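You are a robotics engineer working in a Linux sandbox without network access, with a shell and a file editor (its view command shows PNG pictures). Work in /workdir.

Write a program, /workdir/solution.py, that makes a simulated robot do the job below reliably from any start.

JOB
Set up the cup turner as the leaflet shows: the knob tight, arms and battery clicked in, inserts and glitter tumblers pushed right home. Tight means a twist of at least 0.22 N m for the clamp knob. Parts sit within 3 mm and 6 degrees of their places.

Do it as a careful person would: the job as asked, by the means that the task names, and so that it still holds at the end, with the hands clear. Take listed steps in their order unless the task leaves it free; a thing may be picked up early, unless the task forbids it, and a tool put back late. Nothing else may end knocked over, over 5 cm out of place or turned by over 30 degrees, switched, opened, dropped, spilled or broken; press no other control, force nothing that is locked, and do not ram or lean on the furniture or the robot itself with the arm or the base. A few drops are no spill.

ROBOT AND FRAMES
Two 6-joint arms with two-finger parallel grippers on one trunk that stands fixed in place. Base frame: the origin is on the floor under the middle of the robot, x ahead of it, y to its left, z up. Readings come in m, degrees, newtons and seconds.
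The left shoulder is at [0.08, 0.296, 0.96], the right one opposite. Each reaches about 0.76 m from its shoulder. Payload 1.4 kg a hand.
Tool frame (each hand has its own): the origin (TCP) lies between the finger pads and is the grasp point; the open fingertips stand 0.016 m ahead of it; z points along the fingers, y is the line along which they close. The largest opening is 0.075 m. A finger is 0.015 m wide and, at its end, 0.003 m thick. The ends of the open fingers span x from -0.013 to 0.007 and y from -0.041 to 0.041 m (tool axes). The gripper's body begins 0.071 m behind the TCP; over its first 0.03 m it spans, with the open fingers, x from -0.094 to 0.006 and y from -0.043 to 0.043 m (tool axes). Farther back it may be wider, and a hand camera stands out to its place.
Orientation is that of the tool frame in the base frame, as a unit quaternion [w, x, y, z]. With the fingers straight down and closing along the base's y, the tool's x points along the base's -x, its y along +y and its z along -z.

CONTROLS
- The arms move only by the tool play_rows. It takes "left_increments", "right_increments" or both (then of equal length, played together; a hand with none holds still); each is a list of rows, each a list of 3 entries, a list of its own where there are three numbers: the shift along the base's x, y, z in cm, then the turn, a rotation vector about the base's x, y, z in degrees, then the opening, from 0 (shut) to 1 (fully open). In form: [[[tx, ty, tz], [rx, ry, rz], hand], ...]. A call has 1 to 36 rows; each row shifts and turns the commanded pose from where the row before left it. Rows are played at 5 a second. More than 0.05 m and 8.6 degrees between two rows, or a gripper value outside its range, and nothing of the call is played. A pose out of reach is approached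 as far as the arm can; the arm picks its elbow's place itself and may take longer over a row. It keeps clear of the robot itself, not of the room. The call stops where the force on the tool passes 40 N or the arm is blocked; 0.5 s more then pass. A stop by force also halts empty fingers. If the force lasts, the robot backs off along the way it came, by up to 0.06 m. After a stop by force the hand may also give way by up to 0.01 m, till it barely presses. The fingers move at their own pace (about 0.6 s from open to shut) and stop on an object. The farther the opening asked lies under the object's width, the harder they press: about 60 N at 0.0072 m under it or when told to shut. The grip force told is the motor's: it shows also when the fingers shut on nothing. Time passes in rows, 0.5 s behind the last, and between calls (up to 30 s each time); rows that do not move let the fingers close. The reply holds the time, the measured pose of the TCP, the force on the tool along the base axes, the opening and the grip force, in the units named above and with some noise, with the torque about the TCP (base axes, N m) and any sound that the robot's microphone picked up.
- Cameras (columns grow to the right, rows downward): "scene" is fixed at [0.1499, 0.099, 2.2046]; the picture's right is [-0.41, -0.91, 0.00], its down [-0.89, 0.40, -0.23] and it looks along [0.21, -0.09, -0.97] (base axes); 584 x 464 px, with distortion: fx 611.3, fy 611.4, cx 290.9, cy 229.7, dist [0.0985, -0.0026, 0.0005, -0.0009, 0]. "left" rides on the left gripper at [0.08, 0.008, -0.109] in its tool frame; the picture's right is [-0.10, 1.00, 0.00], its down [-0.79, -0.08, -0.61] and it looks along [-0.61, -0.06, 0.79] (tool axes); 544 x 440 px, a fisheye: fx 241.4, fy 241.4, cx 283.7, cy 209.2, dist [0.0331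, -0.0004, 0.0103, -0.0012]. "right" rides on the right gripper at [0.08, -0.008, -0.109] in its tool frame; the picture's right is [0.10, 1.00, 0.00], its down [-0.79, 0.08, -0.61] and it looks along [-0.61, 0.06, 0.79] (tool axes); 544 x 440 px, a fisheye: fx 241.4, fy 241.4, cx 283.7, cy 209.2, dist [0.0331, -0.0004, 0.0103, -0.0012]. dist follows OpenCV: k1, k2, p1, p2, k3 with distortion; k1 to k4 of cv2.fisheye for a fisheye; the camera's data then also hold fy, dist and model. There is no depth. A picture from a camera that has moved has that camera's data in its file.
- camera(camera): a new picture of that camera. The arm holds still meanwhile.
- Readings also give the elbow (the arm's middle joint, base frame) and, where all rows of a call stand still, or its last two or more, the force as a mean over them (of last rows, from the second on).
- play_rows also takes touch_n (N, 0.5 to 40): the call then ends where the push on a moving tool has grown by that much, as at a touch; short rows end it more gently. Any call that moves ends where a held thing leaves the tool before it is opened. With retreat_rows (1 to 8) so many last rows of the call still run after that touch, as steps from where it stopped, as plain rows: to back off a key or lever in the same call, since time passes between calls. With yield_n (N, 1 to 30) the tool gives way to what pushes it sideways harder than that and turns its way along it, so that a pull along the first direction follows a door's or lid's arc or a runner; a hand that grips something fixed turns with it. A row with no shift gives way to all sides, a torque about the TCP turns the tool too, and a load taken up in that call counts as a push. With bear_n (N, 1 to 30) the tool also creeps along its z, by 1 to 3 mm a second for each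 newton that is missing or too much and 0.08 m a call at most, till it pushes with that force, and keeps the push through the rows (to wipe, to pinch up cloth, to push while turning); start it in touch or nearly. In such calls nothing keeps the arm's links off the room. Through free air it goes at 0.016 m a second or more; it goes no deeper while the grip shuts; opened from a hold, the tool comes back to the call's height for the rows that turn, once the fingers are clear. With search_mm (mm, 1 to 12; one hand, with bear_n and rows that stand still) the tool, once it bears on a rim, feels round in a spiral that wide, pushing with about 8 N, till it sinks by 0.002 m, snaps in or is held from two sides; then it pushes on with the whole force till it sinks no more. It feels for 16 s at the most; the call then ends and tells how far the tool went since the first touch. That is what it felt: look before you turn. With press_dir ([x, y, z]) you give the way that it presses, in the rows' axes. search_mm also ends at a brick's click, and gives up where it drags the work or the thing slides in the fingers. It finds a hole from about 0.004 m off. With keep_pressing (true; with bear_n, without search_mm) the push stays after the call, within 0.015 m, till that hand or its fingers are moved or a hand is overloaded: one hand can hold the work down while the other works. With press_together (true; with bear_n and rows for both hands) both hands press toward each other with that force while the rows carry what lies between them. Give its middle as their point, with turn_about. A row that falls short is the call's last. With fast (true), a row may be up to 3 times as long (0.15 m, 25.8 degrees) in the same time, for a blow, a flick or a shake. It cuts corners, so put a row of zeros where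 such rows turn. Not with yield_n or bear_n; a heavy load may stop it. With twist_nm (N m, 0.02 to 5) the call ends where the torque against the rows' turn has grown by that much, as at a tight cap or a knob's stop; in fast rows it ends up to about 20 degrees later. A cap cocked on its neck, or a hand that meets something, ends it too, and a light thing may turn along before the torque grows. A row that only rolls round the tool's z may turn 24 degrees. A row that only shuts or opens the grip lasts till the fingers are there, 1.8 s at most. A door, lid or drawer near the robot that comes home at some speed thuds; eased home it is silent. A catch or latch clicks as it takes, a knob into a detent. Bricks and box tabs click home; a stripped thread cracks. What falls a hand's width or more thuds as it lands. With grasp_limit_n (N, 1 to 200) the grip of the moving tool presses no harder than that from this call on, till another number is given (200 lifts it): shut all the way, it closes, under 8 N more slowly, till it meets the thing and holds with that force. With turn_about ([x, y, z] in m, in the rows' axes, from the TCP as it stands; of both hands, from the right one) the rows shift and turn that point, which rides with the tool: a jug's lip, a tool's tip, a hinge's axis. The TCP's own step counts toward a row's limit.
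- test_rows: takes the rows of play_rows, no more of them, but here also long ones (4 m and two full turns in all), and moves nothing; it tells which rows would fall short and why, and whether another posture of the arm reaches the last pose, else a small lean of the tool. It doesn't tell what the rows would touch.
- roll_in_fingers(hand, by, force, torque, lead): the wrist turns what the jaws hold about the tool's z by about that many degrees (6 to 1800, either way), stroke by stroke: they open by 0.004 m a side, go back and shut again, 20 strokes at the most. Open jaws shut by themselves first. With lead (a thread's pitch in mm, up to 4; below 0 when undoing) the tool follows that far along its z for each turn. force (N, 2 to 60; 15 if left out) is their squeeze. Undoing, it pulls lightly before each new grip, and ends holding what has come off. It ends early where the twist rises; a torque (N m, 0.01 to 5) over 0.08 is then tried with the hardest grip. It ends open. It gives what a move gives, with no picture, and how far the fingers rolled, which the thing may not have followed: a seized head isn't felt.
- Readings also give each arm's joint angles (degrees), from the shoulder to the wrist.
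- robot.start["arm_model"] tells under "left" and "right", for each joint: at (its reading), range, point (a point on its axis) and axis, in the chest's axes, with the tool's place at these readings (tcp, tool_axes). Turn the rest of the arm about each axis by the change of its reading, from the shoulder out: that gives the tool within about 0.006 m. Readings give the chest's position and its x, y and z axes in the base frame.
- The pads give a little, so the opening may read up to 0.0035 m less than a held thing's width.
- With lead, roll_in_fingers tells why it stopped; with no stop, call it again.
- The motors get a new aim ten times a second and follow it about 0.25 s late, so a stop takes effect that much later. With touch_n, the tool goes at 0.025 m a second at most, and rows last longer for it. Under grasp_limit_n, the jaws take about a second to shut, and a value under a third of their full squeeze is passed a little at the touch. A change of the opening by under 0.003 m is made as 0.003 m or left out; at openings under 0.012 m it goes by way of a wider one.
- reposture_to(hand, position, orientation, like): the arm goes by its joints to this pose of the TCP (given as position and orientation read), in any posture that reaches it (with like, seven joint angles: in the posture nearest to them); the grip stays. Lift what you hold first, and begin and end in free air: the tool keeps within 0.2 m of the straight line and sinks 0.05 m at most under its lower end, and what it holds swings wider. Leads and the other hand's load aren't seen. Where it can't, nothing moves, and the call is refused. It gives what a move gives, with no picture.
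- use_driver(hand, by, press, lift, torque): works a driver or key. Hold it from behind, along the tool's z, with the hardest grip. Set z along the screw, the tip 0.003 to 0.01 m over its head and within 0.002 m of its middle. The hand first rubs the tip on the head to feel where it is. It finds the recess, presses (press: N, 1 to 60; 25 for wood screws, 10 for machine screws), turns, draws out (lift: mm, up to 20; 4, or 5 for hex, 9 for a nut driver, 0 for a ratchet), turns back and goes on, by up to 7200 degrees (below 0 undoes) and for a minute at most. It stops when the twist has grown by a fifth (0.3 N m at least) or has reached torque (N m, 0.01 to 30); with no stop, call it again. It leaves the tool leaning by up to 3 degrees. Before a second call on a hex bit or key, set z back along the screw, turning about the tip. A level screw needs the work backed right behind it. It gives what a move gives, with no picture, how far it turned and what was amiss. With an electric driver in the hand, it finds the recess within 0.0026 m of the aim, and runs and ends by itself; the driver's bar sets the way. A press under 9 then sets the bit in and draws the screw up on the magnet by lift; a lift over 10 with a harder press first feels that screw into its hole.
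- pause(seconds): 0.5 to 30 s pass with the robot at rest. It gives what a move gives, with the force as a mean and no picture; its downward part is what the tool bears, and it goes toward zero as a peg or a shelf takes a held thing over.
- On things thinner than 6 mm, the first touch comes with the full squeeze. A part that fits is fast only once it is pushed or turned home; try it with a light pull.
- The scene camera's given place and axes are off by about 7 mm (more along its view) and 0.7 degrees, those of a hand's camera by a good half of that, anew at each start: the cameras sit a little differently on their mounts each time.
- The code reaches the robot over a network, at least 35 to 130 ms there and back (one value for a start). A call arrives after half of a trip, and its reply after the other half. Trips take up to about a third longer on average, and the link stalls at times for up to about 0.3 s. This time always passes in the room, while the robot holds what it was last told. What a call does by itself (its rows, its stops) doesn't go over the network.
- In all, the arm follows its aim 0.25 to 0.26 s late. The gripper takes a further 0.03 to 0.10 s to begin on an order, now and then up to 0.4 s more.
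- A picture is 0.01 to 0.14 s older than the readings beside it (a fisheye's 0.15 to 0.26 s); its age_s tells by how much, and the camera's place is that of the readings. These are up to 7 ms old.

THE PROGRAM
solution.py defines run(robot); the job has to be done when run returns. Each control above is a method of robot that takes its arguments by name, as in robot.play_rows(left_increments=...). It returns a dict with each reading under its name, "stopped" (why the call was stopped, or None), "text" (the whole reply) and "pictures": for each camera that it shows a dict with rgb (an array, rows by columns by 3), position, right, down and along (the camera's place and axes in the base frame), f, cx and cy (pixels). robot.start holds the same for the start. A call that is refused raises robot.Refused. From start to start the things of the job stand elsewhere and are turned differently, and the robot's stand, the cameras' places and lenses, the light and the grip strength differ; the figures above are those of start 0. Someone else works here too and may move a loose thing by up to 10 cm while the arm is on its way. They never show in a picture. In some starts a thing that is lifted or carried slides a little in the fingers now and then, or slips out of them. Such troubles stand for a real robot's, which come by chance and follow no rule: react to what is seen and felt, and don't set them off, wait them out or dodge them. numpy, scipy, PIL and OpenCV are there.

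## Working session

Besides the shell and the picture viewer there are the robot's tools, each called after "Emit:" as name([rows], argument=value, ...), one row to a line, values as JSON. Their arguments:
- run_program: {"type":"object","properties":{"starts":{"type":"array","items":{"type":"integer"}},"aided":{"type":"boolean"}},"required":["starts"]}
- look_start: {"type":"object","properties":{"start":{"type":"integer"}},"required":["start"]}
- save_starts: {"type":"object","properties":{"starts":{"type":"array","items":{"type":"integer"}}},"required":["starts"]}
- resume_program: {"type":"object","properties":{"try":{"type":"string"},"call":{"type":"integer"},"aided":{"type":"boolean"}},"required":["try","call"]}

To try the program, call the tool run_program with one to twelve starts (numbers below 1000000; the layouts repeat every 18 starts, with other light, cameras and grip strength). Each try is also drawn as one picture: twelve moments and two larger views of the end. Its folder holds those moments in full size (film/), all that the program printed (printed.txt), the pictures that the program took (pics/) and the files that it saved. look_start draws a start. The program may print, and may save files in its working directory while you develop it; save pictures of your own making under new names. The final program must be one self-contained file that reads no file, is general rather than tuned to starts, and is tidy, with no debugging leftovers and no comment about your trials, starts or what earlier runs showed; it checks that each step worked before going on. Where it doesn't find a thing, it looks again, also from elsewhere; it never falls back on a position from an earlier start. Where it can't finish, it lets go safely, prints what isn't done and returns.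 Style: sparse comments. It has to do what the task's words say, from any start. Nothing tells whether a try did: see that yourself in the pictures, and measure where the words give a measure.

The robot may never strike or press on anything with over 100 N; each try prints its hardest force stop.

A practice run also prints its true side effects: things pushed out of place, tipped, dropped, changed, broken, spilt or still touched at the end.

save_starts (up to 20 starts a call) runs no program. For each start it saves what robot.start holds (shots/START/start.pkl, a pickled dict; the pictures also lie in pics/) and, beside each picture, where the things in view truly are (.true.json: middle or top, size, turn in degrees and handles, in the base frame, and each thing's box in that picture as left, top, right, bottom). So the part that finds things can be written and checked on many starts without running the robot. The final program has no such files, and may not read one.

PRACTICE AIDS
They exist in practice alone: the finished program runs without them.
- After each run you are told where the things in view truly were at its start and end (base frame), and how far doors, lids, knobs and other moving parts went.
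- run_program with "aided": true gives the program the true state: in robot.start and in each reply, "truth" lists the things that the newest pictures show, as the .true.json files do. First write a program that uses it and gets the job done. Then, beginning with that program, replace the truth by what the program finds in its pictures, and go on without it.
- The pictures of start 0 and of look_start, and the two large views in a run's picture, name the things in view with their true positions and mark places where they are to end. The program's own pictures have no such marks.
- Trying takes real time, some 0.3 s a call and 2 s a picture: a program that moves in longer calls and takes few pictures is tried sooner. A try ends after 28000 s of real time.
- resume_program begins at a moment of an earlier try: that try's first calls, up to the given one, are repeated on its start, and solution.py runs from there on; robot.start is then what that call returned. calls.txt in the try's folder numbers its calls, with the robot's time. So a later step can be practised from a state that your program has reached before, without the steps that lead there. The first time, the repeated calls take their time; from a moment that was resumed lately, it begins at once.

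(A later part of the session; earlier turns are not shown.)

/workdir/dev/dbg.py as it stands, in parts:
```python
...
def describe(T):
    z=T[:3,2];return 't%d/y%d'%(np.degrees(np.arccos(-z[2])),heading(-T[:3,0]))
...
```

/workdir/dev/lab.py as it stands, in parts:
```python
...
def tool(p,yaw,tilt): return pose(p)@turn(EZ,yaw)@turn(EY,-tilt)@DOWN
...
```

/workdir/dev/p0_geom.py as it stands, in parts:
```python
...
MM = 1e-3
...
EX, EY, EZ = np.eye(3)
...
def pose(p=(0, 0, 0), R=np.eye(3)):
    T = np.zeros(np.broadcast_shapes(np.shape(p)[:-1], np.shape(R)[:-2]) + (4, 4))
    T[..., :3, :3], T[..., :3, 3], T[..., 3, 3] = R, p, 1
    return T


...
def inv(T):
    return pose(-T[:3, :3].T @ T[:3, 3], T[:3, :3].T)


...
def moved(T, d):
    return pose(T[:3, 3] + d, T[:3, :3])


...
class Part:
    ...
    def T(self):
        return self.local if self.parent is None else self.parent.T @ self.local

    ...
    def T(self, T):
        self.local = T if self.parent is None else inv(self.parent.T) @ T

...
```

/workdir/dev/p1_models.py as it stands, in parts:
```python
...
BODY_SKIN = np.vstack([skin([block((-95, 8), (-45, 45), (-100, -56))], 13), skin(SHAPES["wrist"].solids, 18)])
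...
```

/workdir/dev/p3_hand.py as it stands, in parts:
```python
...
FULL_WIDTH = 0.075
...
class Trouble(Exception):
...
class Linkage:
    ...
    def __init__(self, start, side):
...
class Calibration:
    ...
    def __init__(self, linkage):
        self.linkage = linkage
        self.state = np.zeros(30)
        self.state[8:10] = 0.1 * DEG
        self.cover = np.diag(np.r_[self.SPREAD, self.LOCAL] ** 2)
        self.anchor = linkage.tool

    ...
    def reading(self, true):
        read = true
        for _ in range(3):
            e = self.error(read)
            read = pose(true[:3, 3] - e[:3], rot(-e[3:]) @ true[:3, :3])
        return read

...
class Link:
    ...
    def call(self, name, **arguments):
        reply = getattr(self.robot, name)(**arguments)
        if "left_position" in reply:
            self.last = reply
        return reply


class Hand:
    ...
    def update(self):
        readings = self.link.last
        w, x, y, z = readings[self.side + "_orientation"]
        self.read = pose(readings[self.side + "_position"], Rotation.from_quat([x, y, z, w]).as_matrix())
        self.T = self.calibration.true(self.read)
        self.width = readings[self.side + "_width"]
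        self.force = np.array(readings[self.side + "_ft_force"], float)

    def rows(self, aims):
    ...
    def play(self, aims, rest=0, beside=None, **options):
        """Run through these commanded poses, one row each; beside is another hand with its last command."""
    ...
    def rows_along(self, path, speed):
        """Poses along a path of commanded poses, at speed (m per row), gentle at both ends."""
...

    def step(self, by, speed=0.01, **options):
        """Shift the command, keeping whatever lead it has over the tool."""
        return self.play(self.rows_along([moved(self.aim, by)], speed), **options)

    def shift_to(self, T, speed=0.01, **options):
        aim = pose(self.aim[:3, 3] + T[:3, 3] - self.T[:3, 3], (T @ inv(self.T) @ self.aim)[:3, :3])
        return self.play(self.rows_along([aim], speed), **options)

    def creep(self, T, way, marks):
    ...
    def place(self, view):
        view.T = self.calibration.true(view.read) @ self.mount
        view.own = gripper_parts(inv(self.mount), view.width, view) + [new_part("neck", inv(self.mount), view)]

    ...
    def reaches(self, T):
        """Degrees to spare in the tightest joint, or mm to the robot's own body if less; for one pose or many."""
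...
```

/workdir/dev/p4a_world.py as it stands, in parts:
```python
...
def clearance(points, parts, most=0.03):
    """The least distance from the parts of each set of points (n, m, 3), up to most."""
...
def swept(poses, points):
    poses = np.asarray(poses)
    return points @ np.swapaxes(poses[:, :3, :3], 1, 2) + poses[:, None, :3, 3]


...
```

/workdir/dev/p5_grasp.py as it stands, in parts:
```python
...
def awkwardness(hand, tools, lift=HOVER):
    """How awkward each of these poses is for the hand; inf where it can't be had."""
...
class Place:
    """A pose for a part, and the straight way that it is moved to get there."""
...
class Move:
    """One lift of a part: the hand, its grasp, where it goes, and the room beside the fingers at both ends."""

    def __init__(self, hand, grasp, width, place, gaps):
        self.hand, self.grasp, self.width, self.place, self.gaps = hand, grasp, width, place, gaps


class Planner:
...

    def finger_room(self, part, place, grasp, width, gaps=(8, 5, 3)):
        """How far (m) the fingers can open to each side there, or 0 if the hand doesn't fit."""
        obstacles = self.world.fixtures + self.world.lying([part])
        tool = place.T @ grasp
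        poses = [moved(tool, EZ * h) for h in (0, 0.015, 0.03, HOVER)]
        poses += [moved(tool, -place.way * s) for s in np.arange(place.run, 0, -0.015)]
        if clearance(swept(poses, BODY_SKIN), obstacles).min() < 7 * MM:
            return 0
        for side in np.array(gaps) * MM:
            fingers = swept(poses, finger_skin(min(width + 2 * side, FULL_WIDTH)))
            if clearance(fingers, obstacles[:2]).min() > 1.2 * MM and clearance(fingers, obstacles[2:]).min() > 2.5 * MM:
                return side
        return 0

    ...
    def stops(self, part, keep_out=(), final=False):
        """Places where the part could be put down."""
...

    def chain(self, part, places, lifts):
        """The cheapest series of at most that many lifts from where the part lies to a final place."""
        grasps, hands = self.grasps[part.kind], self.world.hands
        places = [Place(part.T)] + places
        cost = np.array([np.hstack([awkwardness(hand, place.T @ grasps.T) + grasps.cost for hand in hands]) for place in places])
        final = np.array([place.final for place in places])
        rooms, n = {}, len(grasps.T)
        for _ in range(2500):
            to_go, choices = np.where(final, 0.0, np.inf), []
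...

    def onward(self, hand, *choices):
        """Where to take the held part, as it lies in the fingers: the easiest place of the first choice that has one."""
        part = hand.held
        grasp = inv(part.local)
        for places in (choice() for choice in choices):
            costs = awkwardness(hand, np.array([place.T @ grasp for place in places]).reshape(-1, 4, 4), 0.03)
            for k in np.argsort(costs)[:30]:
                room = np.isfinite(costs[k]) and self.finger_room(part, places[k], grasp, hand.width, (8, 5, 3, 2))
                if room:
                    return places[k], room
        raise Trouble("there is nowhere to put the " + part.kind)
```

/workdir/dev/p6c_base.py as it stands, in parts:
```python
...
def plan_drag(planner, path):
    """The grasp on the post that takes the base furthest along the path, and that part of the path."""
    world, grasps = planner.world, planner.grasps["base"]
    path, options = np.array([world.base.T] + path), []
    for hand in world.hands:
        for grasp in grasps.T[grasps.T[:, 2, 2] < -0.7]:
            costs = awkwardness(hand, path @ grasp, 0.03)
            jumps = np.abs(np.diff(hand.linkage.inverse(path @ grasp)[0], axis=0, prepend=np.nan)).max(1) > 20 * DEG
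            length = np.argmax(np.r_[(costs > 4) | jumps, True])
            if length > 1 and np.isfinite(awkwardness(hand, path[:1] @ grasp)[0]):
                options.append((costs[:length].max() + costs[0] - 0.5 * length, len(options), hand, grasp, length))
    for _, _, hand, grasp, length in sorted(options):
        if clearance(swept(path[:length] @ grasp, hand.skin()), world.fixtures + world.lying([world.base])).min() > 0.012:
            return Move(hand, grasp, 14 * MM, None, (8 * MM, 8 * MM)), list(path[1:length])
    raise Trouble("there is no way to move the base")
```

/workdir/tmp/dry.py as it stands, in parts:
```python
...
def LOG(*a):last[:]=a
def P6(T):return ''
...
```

```bash
cd /workdir && python3 - <<'E'
s=open('dev/p3_hand.py').read()
s=s.replace('''        reply = getattr(self.robot, name)(**arguments)
''','''        try:
            reply = getattr(self.robot, name)(**arguments)
        except self.robot.Refused as refusal:
            raise Trouble("the robot refused a move (%s)" % refusal)
''')
s=s.replace('''    def step(self, by,''','''    def follow(self, path, speed):
        """Go along a path, keeping the lead that the command has over the tool."""
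        lead = inv(self.read) @ self.aim
        return self.play(self.rows_along([self.calibration.reading(T) @ lead for T in path], speed))

    def step(self, by,''')
s=s.replace('''        self.force = np.array(readings[self.side + "_ft_force"], float)
''','''        self.twist = readings[self.side + "_torque"][2]
''')
s=s.replace('''    def step(self, by, speed=0.01, **options):
        """Shift the command, keeping whatever lead it has over the tool."""
        return self.play(self.rows_along([moved(self.aim, by)], speed), **options)

    def shift_to(self, T, speed=0.01, **options):
        aim = pose(self.aim[:3, 3] + T[:3, 3] - self.T[:3, 3], (T @ inv(self.T) @ self.aim)[:3, :3])
        return self.play(self.rows_along([aim], speed), **options)
''','''    def step(self, by, speed=0.012):
        return self.play(self.rows_along([moved(self.aim, by)], speed))
''')
open('dev/p3_hand.py','w').write(s)

s=open('dev/p5_grasp.py').read()
s=s.replace('''    def __init__(self, hand, grasp, width, place, gaps):
        self.hand, self.grasp, self.width, self.place, self.gaps = hand, grasp, width, place, gaps
''','''    def __init__(self, hand, grasp, width, place, room, aside=0.0):
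        self.hand, self.grasp, self.width, self.place, self.room, self.aside = hand, grasp, width, place, room, aside
''').replace('''"""One lift of a part: the hand, its grasp, where it goes, and the room beside the fingers at both ends."""''','''"""One lift of a part: the hand, its grasp, where it goes, the room beside the fingers, and how far they draw it in."""''')
s=s.replace("    def finger_room(self, part, place, grasp, width, gaps=(8, 5, 3)):","    def finger_room(self, hand, part, place, grasp, width, gaps=(8, 5, 3)):")
s=s.replace('''        if clearance(swept(poses, BODY_SKIN), obstacles).min() < 7 * MM:
''','''        if (clearance(swept(poses, BODY_SKIN), obstacles).min() < 7 * MM
                or min(hand.reaches(hand.calibration.reading(poses[k])) for k in (0, 2)) < 2):
''')
i=s.index('    def chain(');j=s.index('    def onward(')
s=s[:i]+'''    def chain(self, part, places, lifts, aside):
        """The cheapest series of at most that many lifts from where the part lies to a final place."""
        grasps, hands = self.grasps[part.kind], self.world.hands
        places = [Place(moved(part.T, aside * EX))] + places
        cost = np.array([np.hstack([awkwardness(hand, place.T @ grasps.T) + grasps.cost for hand in hands]) for place in places])
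        if aside:
            across = (np.abs((part.T @ grasps.T)[:, 0, 1]) > 0.9) & (grasps.width + 2 * aside < FULL_WIDTH - 8 * MM)
            cost[0, ~np.tile(across, 2)] = np.inf
        final = np.array([place.final for place in places])
        rooms, n = {}, len(grasps.T)
        for _ in range(2500):
            to_go, choices = np.where(final, 0.0, np.inf), []
            for _ in range(lifts):
                arrive = cost + to_go[:, None]
                total = cost + arrive[1:].min(0) + self.LIFT_COST
                choices.append((total.argmin(1), arrive[1:].argmin(0) + 1))
                to_go = np.where(final, 0.0, total.min(1))
            if np.isinf(to_go[0]):
                break
            here, moves, known = 0, [], len(rooms)
            for best, target in reversed(choices):
                g, there = best[here], target[best[here]]
                hand, grasp, width = hands[g // n], grasps.T[g % n], grasps.width[g % n]
                for end in {here, there} - {end for end in (here, there) if (end, g) in rooms}:
                    gaps = [aside / MM + 4] if aside and not end else (8, 5, 3)
                    rooms[end, g] = self.finger_room(hand, part, places[end], grasp, width, gaps)
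                    cost[end, g] += max(0.008 / rooms[end, g] - 1, 0) if rooms[end, g] else np.inf
                moves.append(Move(hand, grasp, width, places[there], rooms[here, g], aside))
                here = there
                if final[here]:
                    break
            if known == len(rooms):
                return to_go[0], moves
        return np.inf, []

    def next_move(self, part, goals):
        """The first lift on the way to a goal. A part too near the robot is drawn away from it by the closing fingers."""
        cost, moves = self.chain(part, goals, 1, 0)
        for aside in (0, 0.018):
            if cost > (100 if aside else 2 * self.LIFT_COST + 2):
                cost, moves = self.chain(part, goals + self.stops(part), 4, aside)
        if not moves:
            raise Trouble("there is no way to take the " + part.kind)
        LOG("PLAN", part.kind, "%.1f" % cost, [(m.hand.side, describe(m.place.T @ m.grasp), P6(m.grasp), m.room, m.aside) for m in moves])
        return moves[0]

'''+s[j:]
s=s.replace("self.finger_room(part, places[k]","self.finger_room(hand, part, places[k]")
open('dev/p5_grasp.py','w').write(s)
s=open('dev/p6c_base.py').read()
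s=s.replace("None, (8 * MM, 8 * MM))","None, 8 * MM)")
open('dev/p6c_base.py','w').write(s)
E
(python3 tmp/dry.py 0 1 3 5 > tmp/o1.txt 2>&1 &) ; timeout 560 python3 tmp/dry.py 6 13 8 9; sleep 10; cat tmp/o1.txt
```

```text
6 [0.43 0.07] u0.1 clear motor 5.5 [  75. -480.   23.]; clear pan 5.3 [ 115. -360.    8.]; clear arm 5.3 [ -25. -440.    4.]; drag l t30/y-2 39/39 (-30,-70,-0)
     mot l t40 1|mot r t40 1|bar l t10 1|KNOB FAIL|pan l t19 0|pan r t19 0|arm l t30 0|arm r t30 0|ins l t19 0|ins r t19 0|red r t24 0|blu l t19 0|bat rr t50 2 19s
13 [0.41 0.02] u0.3 clear motor 5.3 [  35. -200.   31.]; drag r t30/y88 28/28 (40,0,-0)
     mot l t40 1|mot r t20 1|bar l t30 3|kno l t20 1|pan l t20 0|pan r t20 0|arm l t30 1|arm r t30 1|ins l t15 1|ins r t14 1|red r t20 0|blu l t20 0|bat rr t50 2 7s
8 [0.43 0.06] u0.0 
     mot l t40 1|mot r t40 1|bar l t10 2|KNOB FAIL|pan l t19 0|pan r t20 3|arm l t30 0|arm l t30 0|ins l t10 0|ins r t17 1|red r t24 0|blu l t19 0|bat rr t50 2 16s
9 [0.42 0.04] u0.0 clear motor 5.4 [ -25. -480.   23.]; drag l t30/y-1 29/29 (50,-10,-0); drag l t30/y-1 5/5 (20,0,-0)
     mot l t40 1|mot r t30 1|bar l t20 1|kno l t19 1|pan l t19 0|pan r t19 0|arm l t30 0|arm l t30 0|ins l t10 0|ins r t17 1|red r t24 0|blu l t19 0|bat rr t50 2 7s
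0 [0.43 0.09] u0.3 clear bar 5.9 [-65. 480.  -3.]; drag l t30/y2 13/13 (-80,-10,-0)
     mot l t40 1|mot rr t40 2|bar l t20 1|KNOB FAIL|pan l t19 0|pan r t30 3|arm l t30 0|arm r t30 0|ins l t19 0|ins r t19 0|red r t24 1|blu l t19 0|bat rr t49 5 12s
1 [0.38 0.05] u1.6 
     mot l t19 1|mot r t40 1|bar l t19 1|kno l t19 1|pan l t19 0|pan r t19 0|arm l t30 1|arm l t30 1|ins l t15 1|ins r t14 1|red r t24 0|blu l t19 0|bat rr t50 3 5s
3 [0.42 0.05] u0.5 clear bar 5.9 [-85. 480.  -3.]; drag l t40/y-1 15/15 (-90,30,-0)
     mot l t40 1|mot r t40 1|bar l t20 1|kno l t50 1|pan l t19 0|pan r t19 0|arm l t15 2|arm r t30 0|ins l t19 0|ins r t19 0|red r t24 0|blu l t19 0|bat rr t49 3 6s
5 [0.42 0.03] u0.7 
     mot l t40 1|mot r t40 1|bar l t30 1|KNOB FAIL|pan l t19 0|pan r t19 0|arm l t30 0|arm r t30 0|ins l t10 0|ins r t17 1|red r t19 0|blu l t19 0|bat r t50 2 7s
```

```bash
cd /workdir && wc -l dev/*.py && cat dev/mk.sh
```

```text
    40 dev/bundle.py
    55 dev/dbg.py
    43 dev/dims.py
    36 dev/kin.py
    83 dev/lab.py
     4 dev/load.py
    16 dev/mont.py
   275 dev/p0_geom.py
   138 dev/p1_models.py
   212 dev/p2_view.py
   316 dev/p3_hand.py
   187 dev/p4a_world.py
   243 dev/p4c_find.py
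   157 dev/p4d_survey.py
   184 dev/p5_grasp.py
    39 dev/p6a_seats.py
    92 dev/p6b_push.py
    60 dev/p6c_base.py
    88 dev/p7_job.py
    21 dev/show.py
    19 dev/truth.py
    39 dev/xlib.py
  2347 total
#!/bin/bash
cat "$@" > /workdir/solution.py
```

```bash
cd /workdir && cat dev/p0_geom.py dev/p1_models.py
```

```text
import copy
import itertools

import cv2
import numpy as np
from scipy.linalg import block_diag
from scipy.ndimage import gaussian_filter1d, maximum_filter1d
from scipy.spatial import ConvexHull, cKDTree
from scipy.spatial.transform import Rotation

MM = 1e-3
DEG = np.pi / 180
EX, EY, EZ = np.eye(3)
norm = np.linalg.norm


# ---------------------------------------------------------------- poses (4 x 4)

def pose(p=(0, 0, 0), R=np.eye(3)):
    T = np.zeros(np.broadcast_shapes(np.shape(p)[:-1], np.shape(R)[:-2]) + (4, 4))
    T[..., :3, :3], T[..., :3, 3], T[..., 3, 3] = R, p, 1
    return T


def shift(x=0.0, y=0.0, z=0.0):
    return pose((x * MM, y * MM, z * MM))


def rot(v):
    return cv2.Rodrigues(np.asarray(v, float).reshape(3, 1))[0]


def turn(axis, degrees):
    return pose(R=rot(np.asarray(axis, float) * degrees * DEG))


def turns(axis, step, span=360):
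    return [turn(axis, a) for a in range(0, span, step)]


def rotvec(R):
    return Rotation.from_matrix(R[:3, :3]).as_rotvec()


def inv(T):
    return pose(-T[:3, :3].T @ T[:3, 3], T[:3, :3].T)


def apply(T, P):
    return np.asarray(P) @ T[:3, :3].T + T[:3, 3]


def exp6(d):
    return pose(d[:3], rot(d[3:]))


def log6(T):
    return np.r_[T[:3, 3], rotvec(T)]


def moved(T, d):
    return pose(T[:3, 3] + d, T[:3, :3])


def blend(A, B, s):
    return pose(A[:3, 3] + s * (B[:3, 3] - A[:3, 3]), rot(s * rotvec(B @ inv(A))) @ A[:3, :3])


def gap(A, B):
    """Distance (m) and angle (degrees) between two poses."""
    return norm(A[:3, 3] - B[:3, 3]), norm(rotvec(inv(A) @ B)) / DEG


def heading(v):
    return np.arctan2(v[1], v[0]) / DEG


def wrap(a, period=360.0):
    return (a + period / 2) % period - period / 2


def unit(v):
    return v / np.maximum(norm(v, axis=-1, keepdims=True), 1e-12)


def adjoint(T):
    R, p = T[:3, :3], T[:3, 3]
    return np.block([[R, np.cross(p, R.T).T], [np.zeros((3, 3)), R]])


def spread(mm, degrees, within=np.eye(4)):
    """How far a pose may be off, as a matrix; the amounts are given along the axes of the frame within."""
    return adjoint(within) * np.r_[np.broadcast_to(mm, 3) * MM, np.broadcast_to(degrees, 3) * DEG]


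def level(T):
    """The room's axes, seen from the pose T."""
    return pose(R=T[:3, :3].T)


# ---------------------------------------------------------------- shapes (given in mm)

# Brightness, redness and blueness of a top face (logarithms, against the board's colour), and how much they vary.
MATERIALS = {
    "none": ((0.0, 0.1, -0.1), (9, 9, 9)),
    "wood": ((-0.05, 0.23, -0.28), (0.15, 0.04, 0.05)),
    "plate": ((0.02, 0.22, -0.26), (0.15, 0.035, 0.05)),
    "board": ((0.0, 0.0, 0.0), (0.16, 0.025, 0.03)),
    "rest": ((-0.55, 0.25, -0.3), (0.3, 0.04, 0.06)),
    "black": ((-1.1, 0.14, -0.08), (0.25, 0.04, 0.05)),
    "grey": ((0.02, 0.11, -0.06), (0.12, 0.025, 0.025)),
    "white": ((0.21, 0.13, -0.1), (0.13, 0.025, 0.025)),
    "metal": ((0.15, 0.18, -0.2), (0.25, 0.07, 0.11)),
    "alu": ((0.2, 0.135, -0.09), (0.17, 0.03, 0.03)),
    "pink": ((0.02, 0.43, 0.01), (0.17, 0.08, 0.035)),
    "green": ((-0.35, -0.54, -0.55), (0.16, 0.06, 0.06)),
    "bore": ((-1.1, -0.25, -0.42), (0.25, 0.25, 0.15)),
    "red": ((-1.2, 1.5, -0.04), (0.3, 0.3, 0.06)),
    "blue": ((-0.68, -0.32, 0.66), (0.25, 0.08, 0.13)),
    "orange": ((-0.35, 0.72, -0.72), (0.2, 0.12, 0.18)),
    "hand": ((-0.9, 0.14, -0.1), (0.4, 0.05, 0.05)),
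}
MATERIAL = {name: i for i, name in enumerate(MATERIALS)}
TINT, TINT_SPREAD = np.array(list(MATERIALS.values()), np.float32).transpose(1, 0, 2)
TO_TINT = np.array([(1 / 3, 1, 0), (1 / 3, -1, -1), (1 / 3, 0, 1)], np.float32)
BOARD_COLOUR, FLARE = np.array((0.58, 0.69, 0.79), np.float32), 0.08


def tint_of(material, up):
    """The tint of a face whose normal points that much upwards, and its spread."""
    dim = (1 - np.clip(up, -0.2, 1))[..., None].astype(np.float32)
    return TINT[material] - dim * np.float32((0.9, 0.02, -0.02)), TINT_SPREAD[material] + dim * np.float32((0.17, 0.025, 0.025))


class Solid:
    """A convex piece: its planes, points along its edges, and its axis if it is round."""

    def __init__(self, corners, material, edges=(), axis=None, step=3.0):
        self.corners = np.asarray(corners, float) * MM
        self.material = MATERIAL[material]
        planes = ConvexHull(self.corners).equations
        self.planes = planes[np.unique(planes.round(6), axis=0, return_index=True)[1]]
        self.axis = axis
        points, tangents = [np.zeros((0, 3))], [np.zeros((0, 3))]
        for a, b in edges:
            n = int(norm(b - a) / step + 0.537)
            if n:
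                points.append((a + np.outer((np.arange(n) + 0.5) / n, b - a)) * MM)
                tangents.append(np.tile(unit(b - a), (n, 1)))
        self.points, self.tangents = np.vstack(points), np.vstack(tangents)


def box(x, y, z, material, step=3.0):
    c = np.array(list(itertools.product(x, y, z)), float)
    edges = [(c[i], c[i | k]) for i in range(8) for k in (1, 2, 4) if not i & k]
    return Solid(c, material, edges, step=step)


def cylinder(axis, span, radii, material, centre=(0, 0, 0), rims=(0, 1)):
    radii = np.broadcast_to(radii, 2)
    u = np.roll(axis, 1)
    v = np.cross(axis, u)
    ends = [np.asarray(centre, float) + axis * s for s in span]

    def circle(n):
        a = (np.arange(n) + 0.5) * 2 * np.pi / n
        return np.outer(np.cos(a), u) + np.outer(np.sin(a), v)

    solid = Solid(np.vstack([e + r * circle(20) for e, r in zip(ends, radii)]), material,
                  axis=(ends[0] * MM, ends[1] * MM, radii * MM))
    for k in rims:
        ring = circle(int(max(14, radii[k] * 2 + 0.37)))
        solid.points = np.vstack([solid.points, (ends[k] + radii[k] * ring) * MM])
        solid.tangents = np.vstack([solid.tangents, np.cross(axis, ring)])
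    return solid


def frame(x, y, z, wall, material):
    """Four walls round the opening x by y."""
    wx, wy = np.broadcast_to(wall, 2)
    long = (x[0] - wx, x[1] + wx)
    return [box(long, (y[0] - wy, y[0]), z, material), box(long, (y[1], y[1] + wy), z, material),
            box((x[0] - wx, x[0]), y, z, material), box((x[1], x[1] + wx), y, z, material)]


def about(centre, size):
    return centre - size / 2, centre + size / 2


class Shape:
    def __init__(self, solids):
        self.solids = solids
        self.planes = np.vstack([s.planes for s in solids])
        self.starts = np.cumsum([0] + [len(s.planes) for s in solids[:-1]])
        self.owner = np.concatenate([[k] * len(s.planes) for k, s in enumerate(solids)])
        self.materials = np.array([s.material for s in solids])
        self.points = np.vstack([s.points for s in solids])
        self.tangents = np.vstack([s.tangents for s in solids])
        self.corners = np.vstack([s.corners for s in solids])
        self.centre = (self.corners.min(0) + self.corners.max(0)) / 2
        self.radius = norm(self.corners - self.centre, axis=1).max()

    def edges(self, eye):
        """Edge points and tangents, with the outlines of round pieces as seen from eye."""
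        points, tangents = [self.points], [self.tangents]
        for a, b, radii in (s.axis for s in self.solids if s.axis):
            along = unit(b - a)
            out = eye - a - along * ((eye - a) @ along)
            c = radii.mean() / max(norm(out), 1e-6)
            n = int(norm(b - a) / (3 * MM) + 0.537)
            if c < 0.95 and n:
                s = ((np.arange(n) + 0.5) / n)[:, None]
                for sign in (1, -1):
                    side = c * unit(out) + sign * np.sqrt(1 - c * c) * np.cross(along, unit(out))
                    p, q = a + radii[0] * side, b + radii[1] * side
                    points.append(p + s * (q - p))
                    tangents.append(np.tile(unit(q - p), (n, 1)))
        return np.vstack(points), np.vstack(tangents)

    def cast(self, eye, rays):
        """Distance, plane index of the first hit of each ray (inf where it misses)."""
        slope = rays @ self.planes[:, :3].T
        slope[np.abs(slope) < 1e-9] = 1e-9
        t = -(self.planes[:, :3] @ eye + self.planes[:, 3]) / slope
        entry = np.where(slope < 0, t, -np.inf)
        near = np.maximum.reduceat(entry, self.starts, axis=1)
        far = np.minimum.reduceat(np.where(slope > 0, t, np.inf), self.starts, axis=1)
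        near[(near > far) | (near <= 0)] = np.inf
        first = near.argmin(1)
        plane = np.where(self.owner == first[:, None], entry, -np.inf).argmax(1)
        return near.min(1), plane

    def distance(self, points):
        """A lower bound of the distance of each point from the shape; below 0 inside."""
        d = points @ self.planes[:, :3].T + self.planes[:, 3]
        return np.maximum.reduceat(d, self.starts, axis=1).min(1)


class Part:
    """A shape with a pose, which may ride on a parent: the base, a hand or a camera."""

    def __init__(self, kind, shape, local, parent=None):
        self.kind, self.shape, self.local, self.parent = kind, shape, local, parent
        self.slack, self.lost = spread(0.01, 0.01), False

    @property
    def T(self):
        return self.local if self.parent is None else self.parent.T @ self.local

    @T.setter
    def T(self, T):
        self.local = T if self.parent is None else inv(self.parent.T) @ T

    def attach(self, parent):
        T, self.parent = self.T, parent
        self.T = T


def cast(parts, eye, rays):
    """Distance, part index, material and surface normal that each ray meets first."""
    n = len(rays)
    depth, who, material, normal = np.full(n, np.inf), np.full(n, -1), np.zeros(n, int), np.zeros((n, 3))
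    for k, part in enumerate(parts):
        shape, T = part.shape, part.T
        R, to = T[:3, :3], apply(T, shape.centre) - eye
        along = rays @ to
        close = np.nonzero((to @ to - along ** 2 < shape.radius ** 2) & (along > -shape.radius))[0]
        for near in (close[i:i + 4000] for i in range(0, len(close), 4000)):
            t, plane = shape.cast(apply(inv(T), eye), rays[near] @ R)
            hit = t < depth[near]
            i, plane = near[hit], plane[hit]
            depth[i], who[i] = t[hit], k
            material[i], normal[i] = shape.materials[shape.owner[plane]], shape.planes[plane, :3] @ R.T
    return depth, who, material, normal


# ---------------------------------------------------------------- the kit
# Each part's frame is that of its place on the base: x towards the motors, y left, z up.

BLOCK_X, POST_Y, STATIONS = 62.4, 20.0, (68.0, -28.0)
PLATE_TOP, POCKET_FLOOR, POST_TOP, STUD_TOP = 17.4, 32.0, 102.0, 118.0
PAN_X, DOCK = -31.5, (62.2, -92.5)
BOARD_SIZE, BOARD_THICKNESS, TABLE_LEVEL = (340.0, 820.0), 8.0, 0.74


def block(x, y, z, material="none"):
    return Solid(list(itertools.product(x, y, z)), material)


def base_solids():
    solids = [box(about(0, 190), about(0, 236), (2, PLATE_TOP), "plate")]
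    outer, inner, z = about(BLOCK_X, 63.4), about(BLOCK_X, 52), (PLATE_TOP, 46)
    left, right = (about(y, 48) for y in STATIONS)
    for y in ((POST_Y - 80, right[0]), (right[1], left[0]), (left[1], POST_Y + 80)):
        solids.append(box(outer, y, z, "black"))
    for y in (left, right):
        solids += [box((outer[0], inner[0]), y, z, "black"), box((inner[1], outer[1]), y, z, "black"),
                   box(inner, y, (PLATE_TOP, POCKET_FLOOR), "black")]
    solids += [box(about(BLOCK_X, 14), about(POST_Y, 14), (46, POST_TOP), "metal"),
               cylinder(EZ, (POST_TOP, STUD_TOP), 2.6, "metal", (BLOCK_X, POST_Y, 0))]
    for y in STATIONS:
        solids += frame(about(PAN_X, 105.1), about(y, 59), (PLATE_TOP, 18.7), 4.9, "black")
    return solids + frame(about(DOCK[0], 46), about(DOCK[1], 31.6), (PLATE_TOP, 29.6), 2.4, "black")


def knob_solids():
    lobe = np.array([(0, 0), (12.3, -7.1), (16.6, -2.4), (16.6, 2.4), (12.3, 7.1)])
    solids = [cylinder(EZ, (-10.5, -0.5), 9.2, "black")]
    for k in range(6):
        outline = lobe @ turn(EZ, 60 * k)[:2, :2]
        low, high = (np.c_[outline, np.full(5, z)] for z in (-0.5, 10.2))
        edges = [(ring[i], ring[i + 1]) for ring in (low, high) for i in (1, 2, 3)]
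        solids.append(Solid(np.vstack([low, high]), "black", edges + [(low[i], high[i]) for i in (2, 3)], step=2))
    return solids


def tumbler_solids(colour):
    return [cylinder(EX, (-49.8, 50), (27.9, 28.4), colour), cylinder(EX, (-50, -49.8), 27.9, "metal", rims=())]


def finger_solids(sign, with_edges):
    levels = [(16, 6.3, -5.7, 2.8, 0), (-10.8, 6.4, -28.6, 7.5, 0.7), (-44, 6.6, -52.3, 21.3, 2.4), (-56, 7, -94, 27, 3)]
    rings = [np.array([(front, sign * pad, z), (front, sign * thick, z), (back, sign * (pad + thick / 2), z),
                       (back, sign * pad, z)]) for z, front, back, thick, pad in levels]
    solids = []
    for k, (a, b) in enumerate(zip(rings, rings[1:])):
        edges = [(a[i], b[i]) for i in (0, 1, 3)] + [(a[0], a[1]), (a[0], a[3])] * (k == 0)
        solids.append(Solid(np.vstack([a, b]), "hand", edges if with_edges and k < 2 else (), step=1.5))
    return solids


SHAPES = {kind: Shape(solids) for kind, solids in {
    "base": base_solids(),
    "motor": [box((-24.8, 24.8), about(0, 46), about(0, 62), "grey"),
              box((-43, -24.8), about(0, 8), about(9, 8), "metal"),
              cylinder(EX, (-25, -24.8), 14.8, "black", (0, 0, 9), rims=(0,))],
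    "bar": frame(about(0, 15.2), about(0, 15.2), (-5, 5), (6.1, 67.1), "alu"),
    "knob": knob_solids(),
    "pan": frame(about(0, 100), about(0, 54), about(0, 17), 2, "pink")
    + [box(about(0, 100), about(0, 54), (-8.5, -6.5), "pink")],
    "arm": [box((29.5, 52.5), about(0, 24), about(0, 24), "white"), cylinder(EX, (-52.5, 29.5), 7.9, "white"),
            cylinder(EX, (-2.6, 1.7), 11.9, "white")],
    "insert": [cylinder(EX, (-24.2, 24.2), 25, "green"), cylinder(EX, (-26, -24.2), (22.6, 25), "green", rims=(0,)),
               cylinder(EX, (24.2, 26), (25, 22.6), "green", rims=(1,)), cylinder(EX, (-26.1, 26.1), 8.6, "bore")],
    "red": tumbler_solids("red"),
    "blue": tumbler_solids("blue"),
    "battery": [box(about(0, 44), about(0, 30), about(0, 42), "orange"),
                box(about(0, 35.5), (-15.1, -14), about(8, 15), "black")],
    "rest": [box(about(0, 200), (-28, -15), (0, 11), "rest"), box(about(0, 200), (15, 28), (0, 11), "rest"),
             block(about(0, 200), (-15, 15), (0, 3), "rest")],
    "board": [box(*(about(0, s) for s in BOARD_SIZE), (-0.5, 0), "board", step=6),
              block(*(about(0, s) for s in BOARD_SIZE), (-BOARD_THICKNESS, -0.5), "rest")],
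    "table": [block((-210, 600), (-610, 620), (-40, -BOARD_THICKNESS), "wood")],
    "finger+": finger_solids(1, True),
    "finger-": finger_solids(-1, True),
    "palm": [block((-95, 8), (-66, 66), (-100, -50), "hand")],
    "neck": [cylinder(EZ, (-200, -100), 33, "hand", (-44.5, 0, 0))],
    "wrist": [cylinder(EZ, (-140, -100), 31, "hand", (-44.5, 0, 0)), cylinder(EZ, (-270, -140), 48, "hand", (-44.5, 0, 0)),
              block((66, 110), (-25, 25), (-143, -99), "hand"), block((-15, 70), (-10, 10), (-135, -115), "hand")],
    "leaflet": [Solid([(x, y, z) for y in (-290, 290) for x, z in ((205, -8), (400, -8), (290, 270), (400, 270))], "none")],
    "wall": [block((-600, 600), (-700, -605), (-50, 800))],
    "backdrop": [block((-2000, 2000), (-2000, 2000), (200, 300), "white"),
                 block((-300, -200), (-2000, 2000), (-2000, 2000), "white")],
}.items()}


def new_part(kind, T, parent=None):
    return Part(kind, SHAPES[kind], T, parent)


def skin(solids, step):
    """Points spread over the surface of some solids."""
    points = []
    for solid in solids:
        for a, b, c in solid.corners[ConvexHull(solid.corners).simplices]:
            n = int(max(norm(b - a), norm(c - a), norm(c - b)) / (step * MM)) + 1
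            u, v = (g.ravel()[:, None] / n for g in np.mgrid[:n + 1, :n + 1])
            points.append((a + u * (b - a) + v * (c - a))[(u + v)[:, 0] < 1 + 1e-9])
    points = np.vstack([s.corners for s in solids] + points)
    return points[np.unique(np.floor(points / (0.8 * step * MM)), axis=0, return_index=True)[1]]


FINGER_SKIN = {s: np.vstack([skin(finger_solids(s, False)[:1], 6), skin(finger_solids(s, False)[1:], 11)]) for s in (1, -1)}
BODY_SKIN = np.vstack([skin([block((-95, 8), (-45, 45), (-100, -56))], 13), skin(SHAPES["wrist"].solids, 18)])
SKINS = {kind: skin(SHAPES[kind].solids, 8) for kind in
         ("base", "motor", "bar", "knob", "pan", "arm", "insert", "red", "blue", "battery", "rest")}


def patches(shape, count):
    """Equal patches of the open surface: their middles, normals (as long as the area) and materials."""
    rng = np.random.default_rng(0)
    hulls = [ConvexHull(solid.corners) for solid in shape.solids]
    triangles = np.vstack([hull.points[hull.simplices] for hull in hulls])
    normals = np.vstack([hull.equations[:, :3] for hull in hulls])
    materials = np.repeat(shape.materials, [len(hull.simplices) for hull in hulls])
    areas = norm(np.cross(triangles[:, 1] - triangles[:, 0], triangles[:, 2] - triangles[:, 0]), axis=1) / 2
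    k = np.searchsorted(np.cumsum(areas), (np.arange(8 * count) + 0.5) / (8 * count) * areas.sum())
    points = np.einsum("nc,ncx->nx", rng.dirichlet((1, 1, 1), len(k)), triangles[k])
    bare = np.nonzero(shape.distance(points + 0.05 * MM * normals[k]) > 0)[0]
    pick = bare[np.linspace(0, len(bare) - 1, count).astype(int)]
    return points[pick], normals[k[pick]] * areas.sum() * len(bare) / len(k) / count, materials[k[pick]]


PATCHES = {kind: patches(SHAPES[kind], 900 if kind == "base" else 400) for kind in SKINS}


def finger_skin(width):
    return np.vstack([FINGER_SKIN[s] + s * width / 2 * EY for s in (1, -1)])


def gripper_parts(T, width, parent=None):
    return [new_part(kind, T @ pose(side * width / 2 * EY), parent)
            for kind, side in (("finger+", 1), ("finger-", -1), ("palm", 0))]
```

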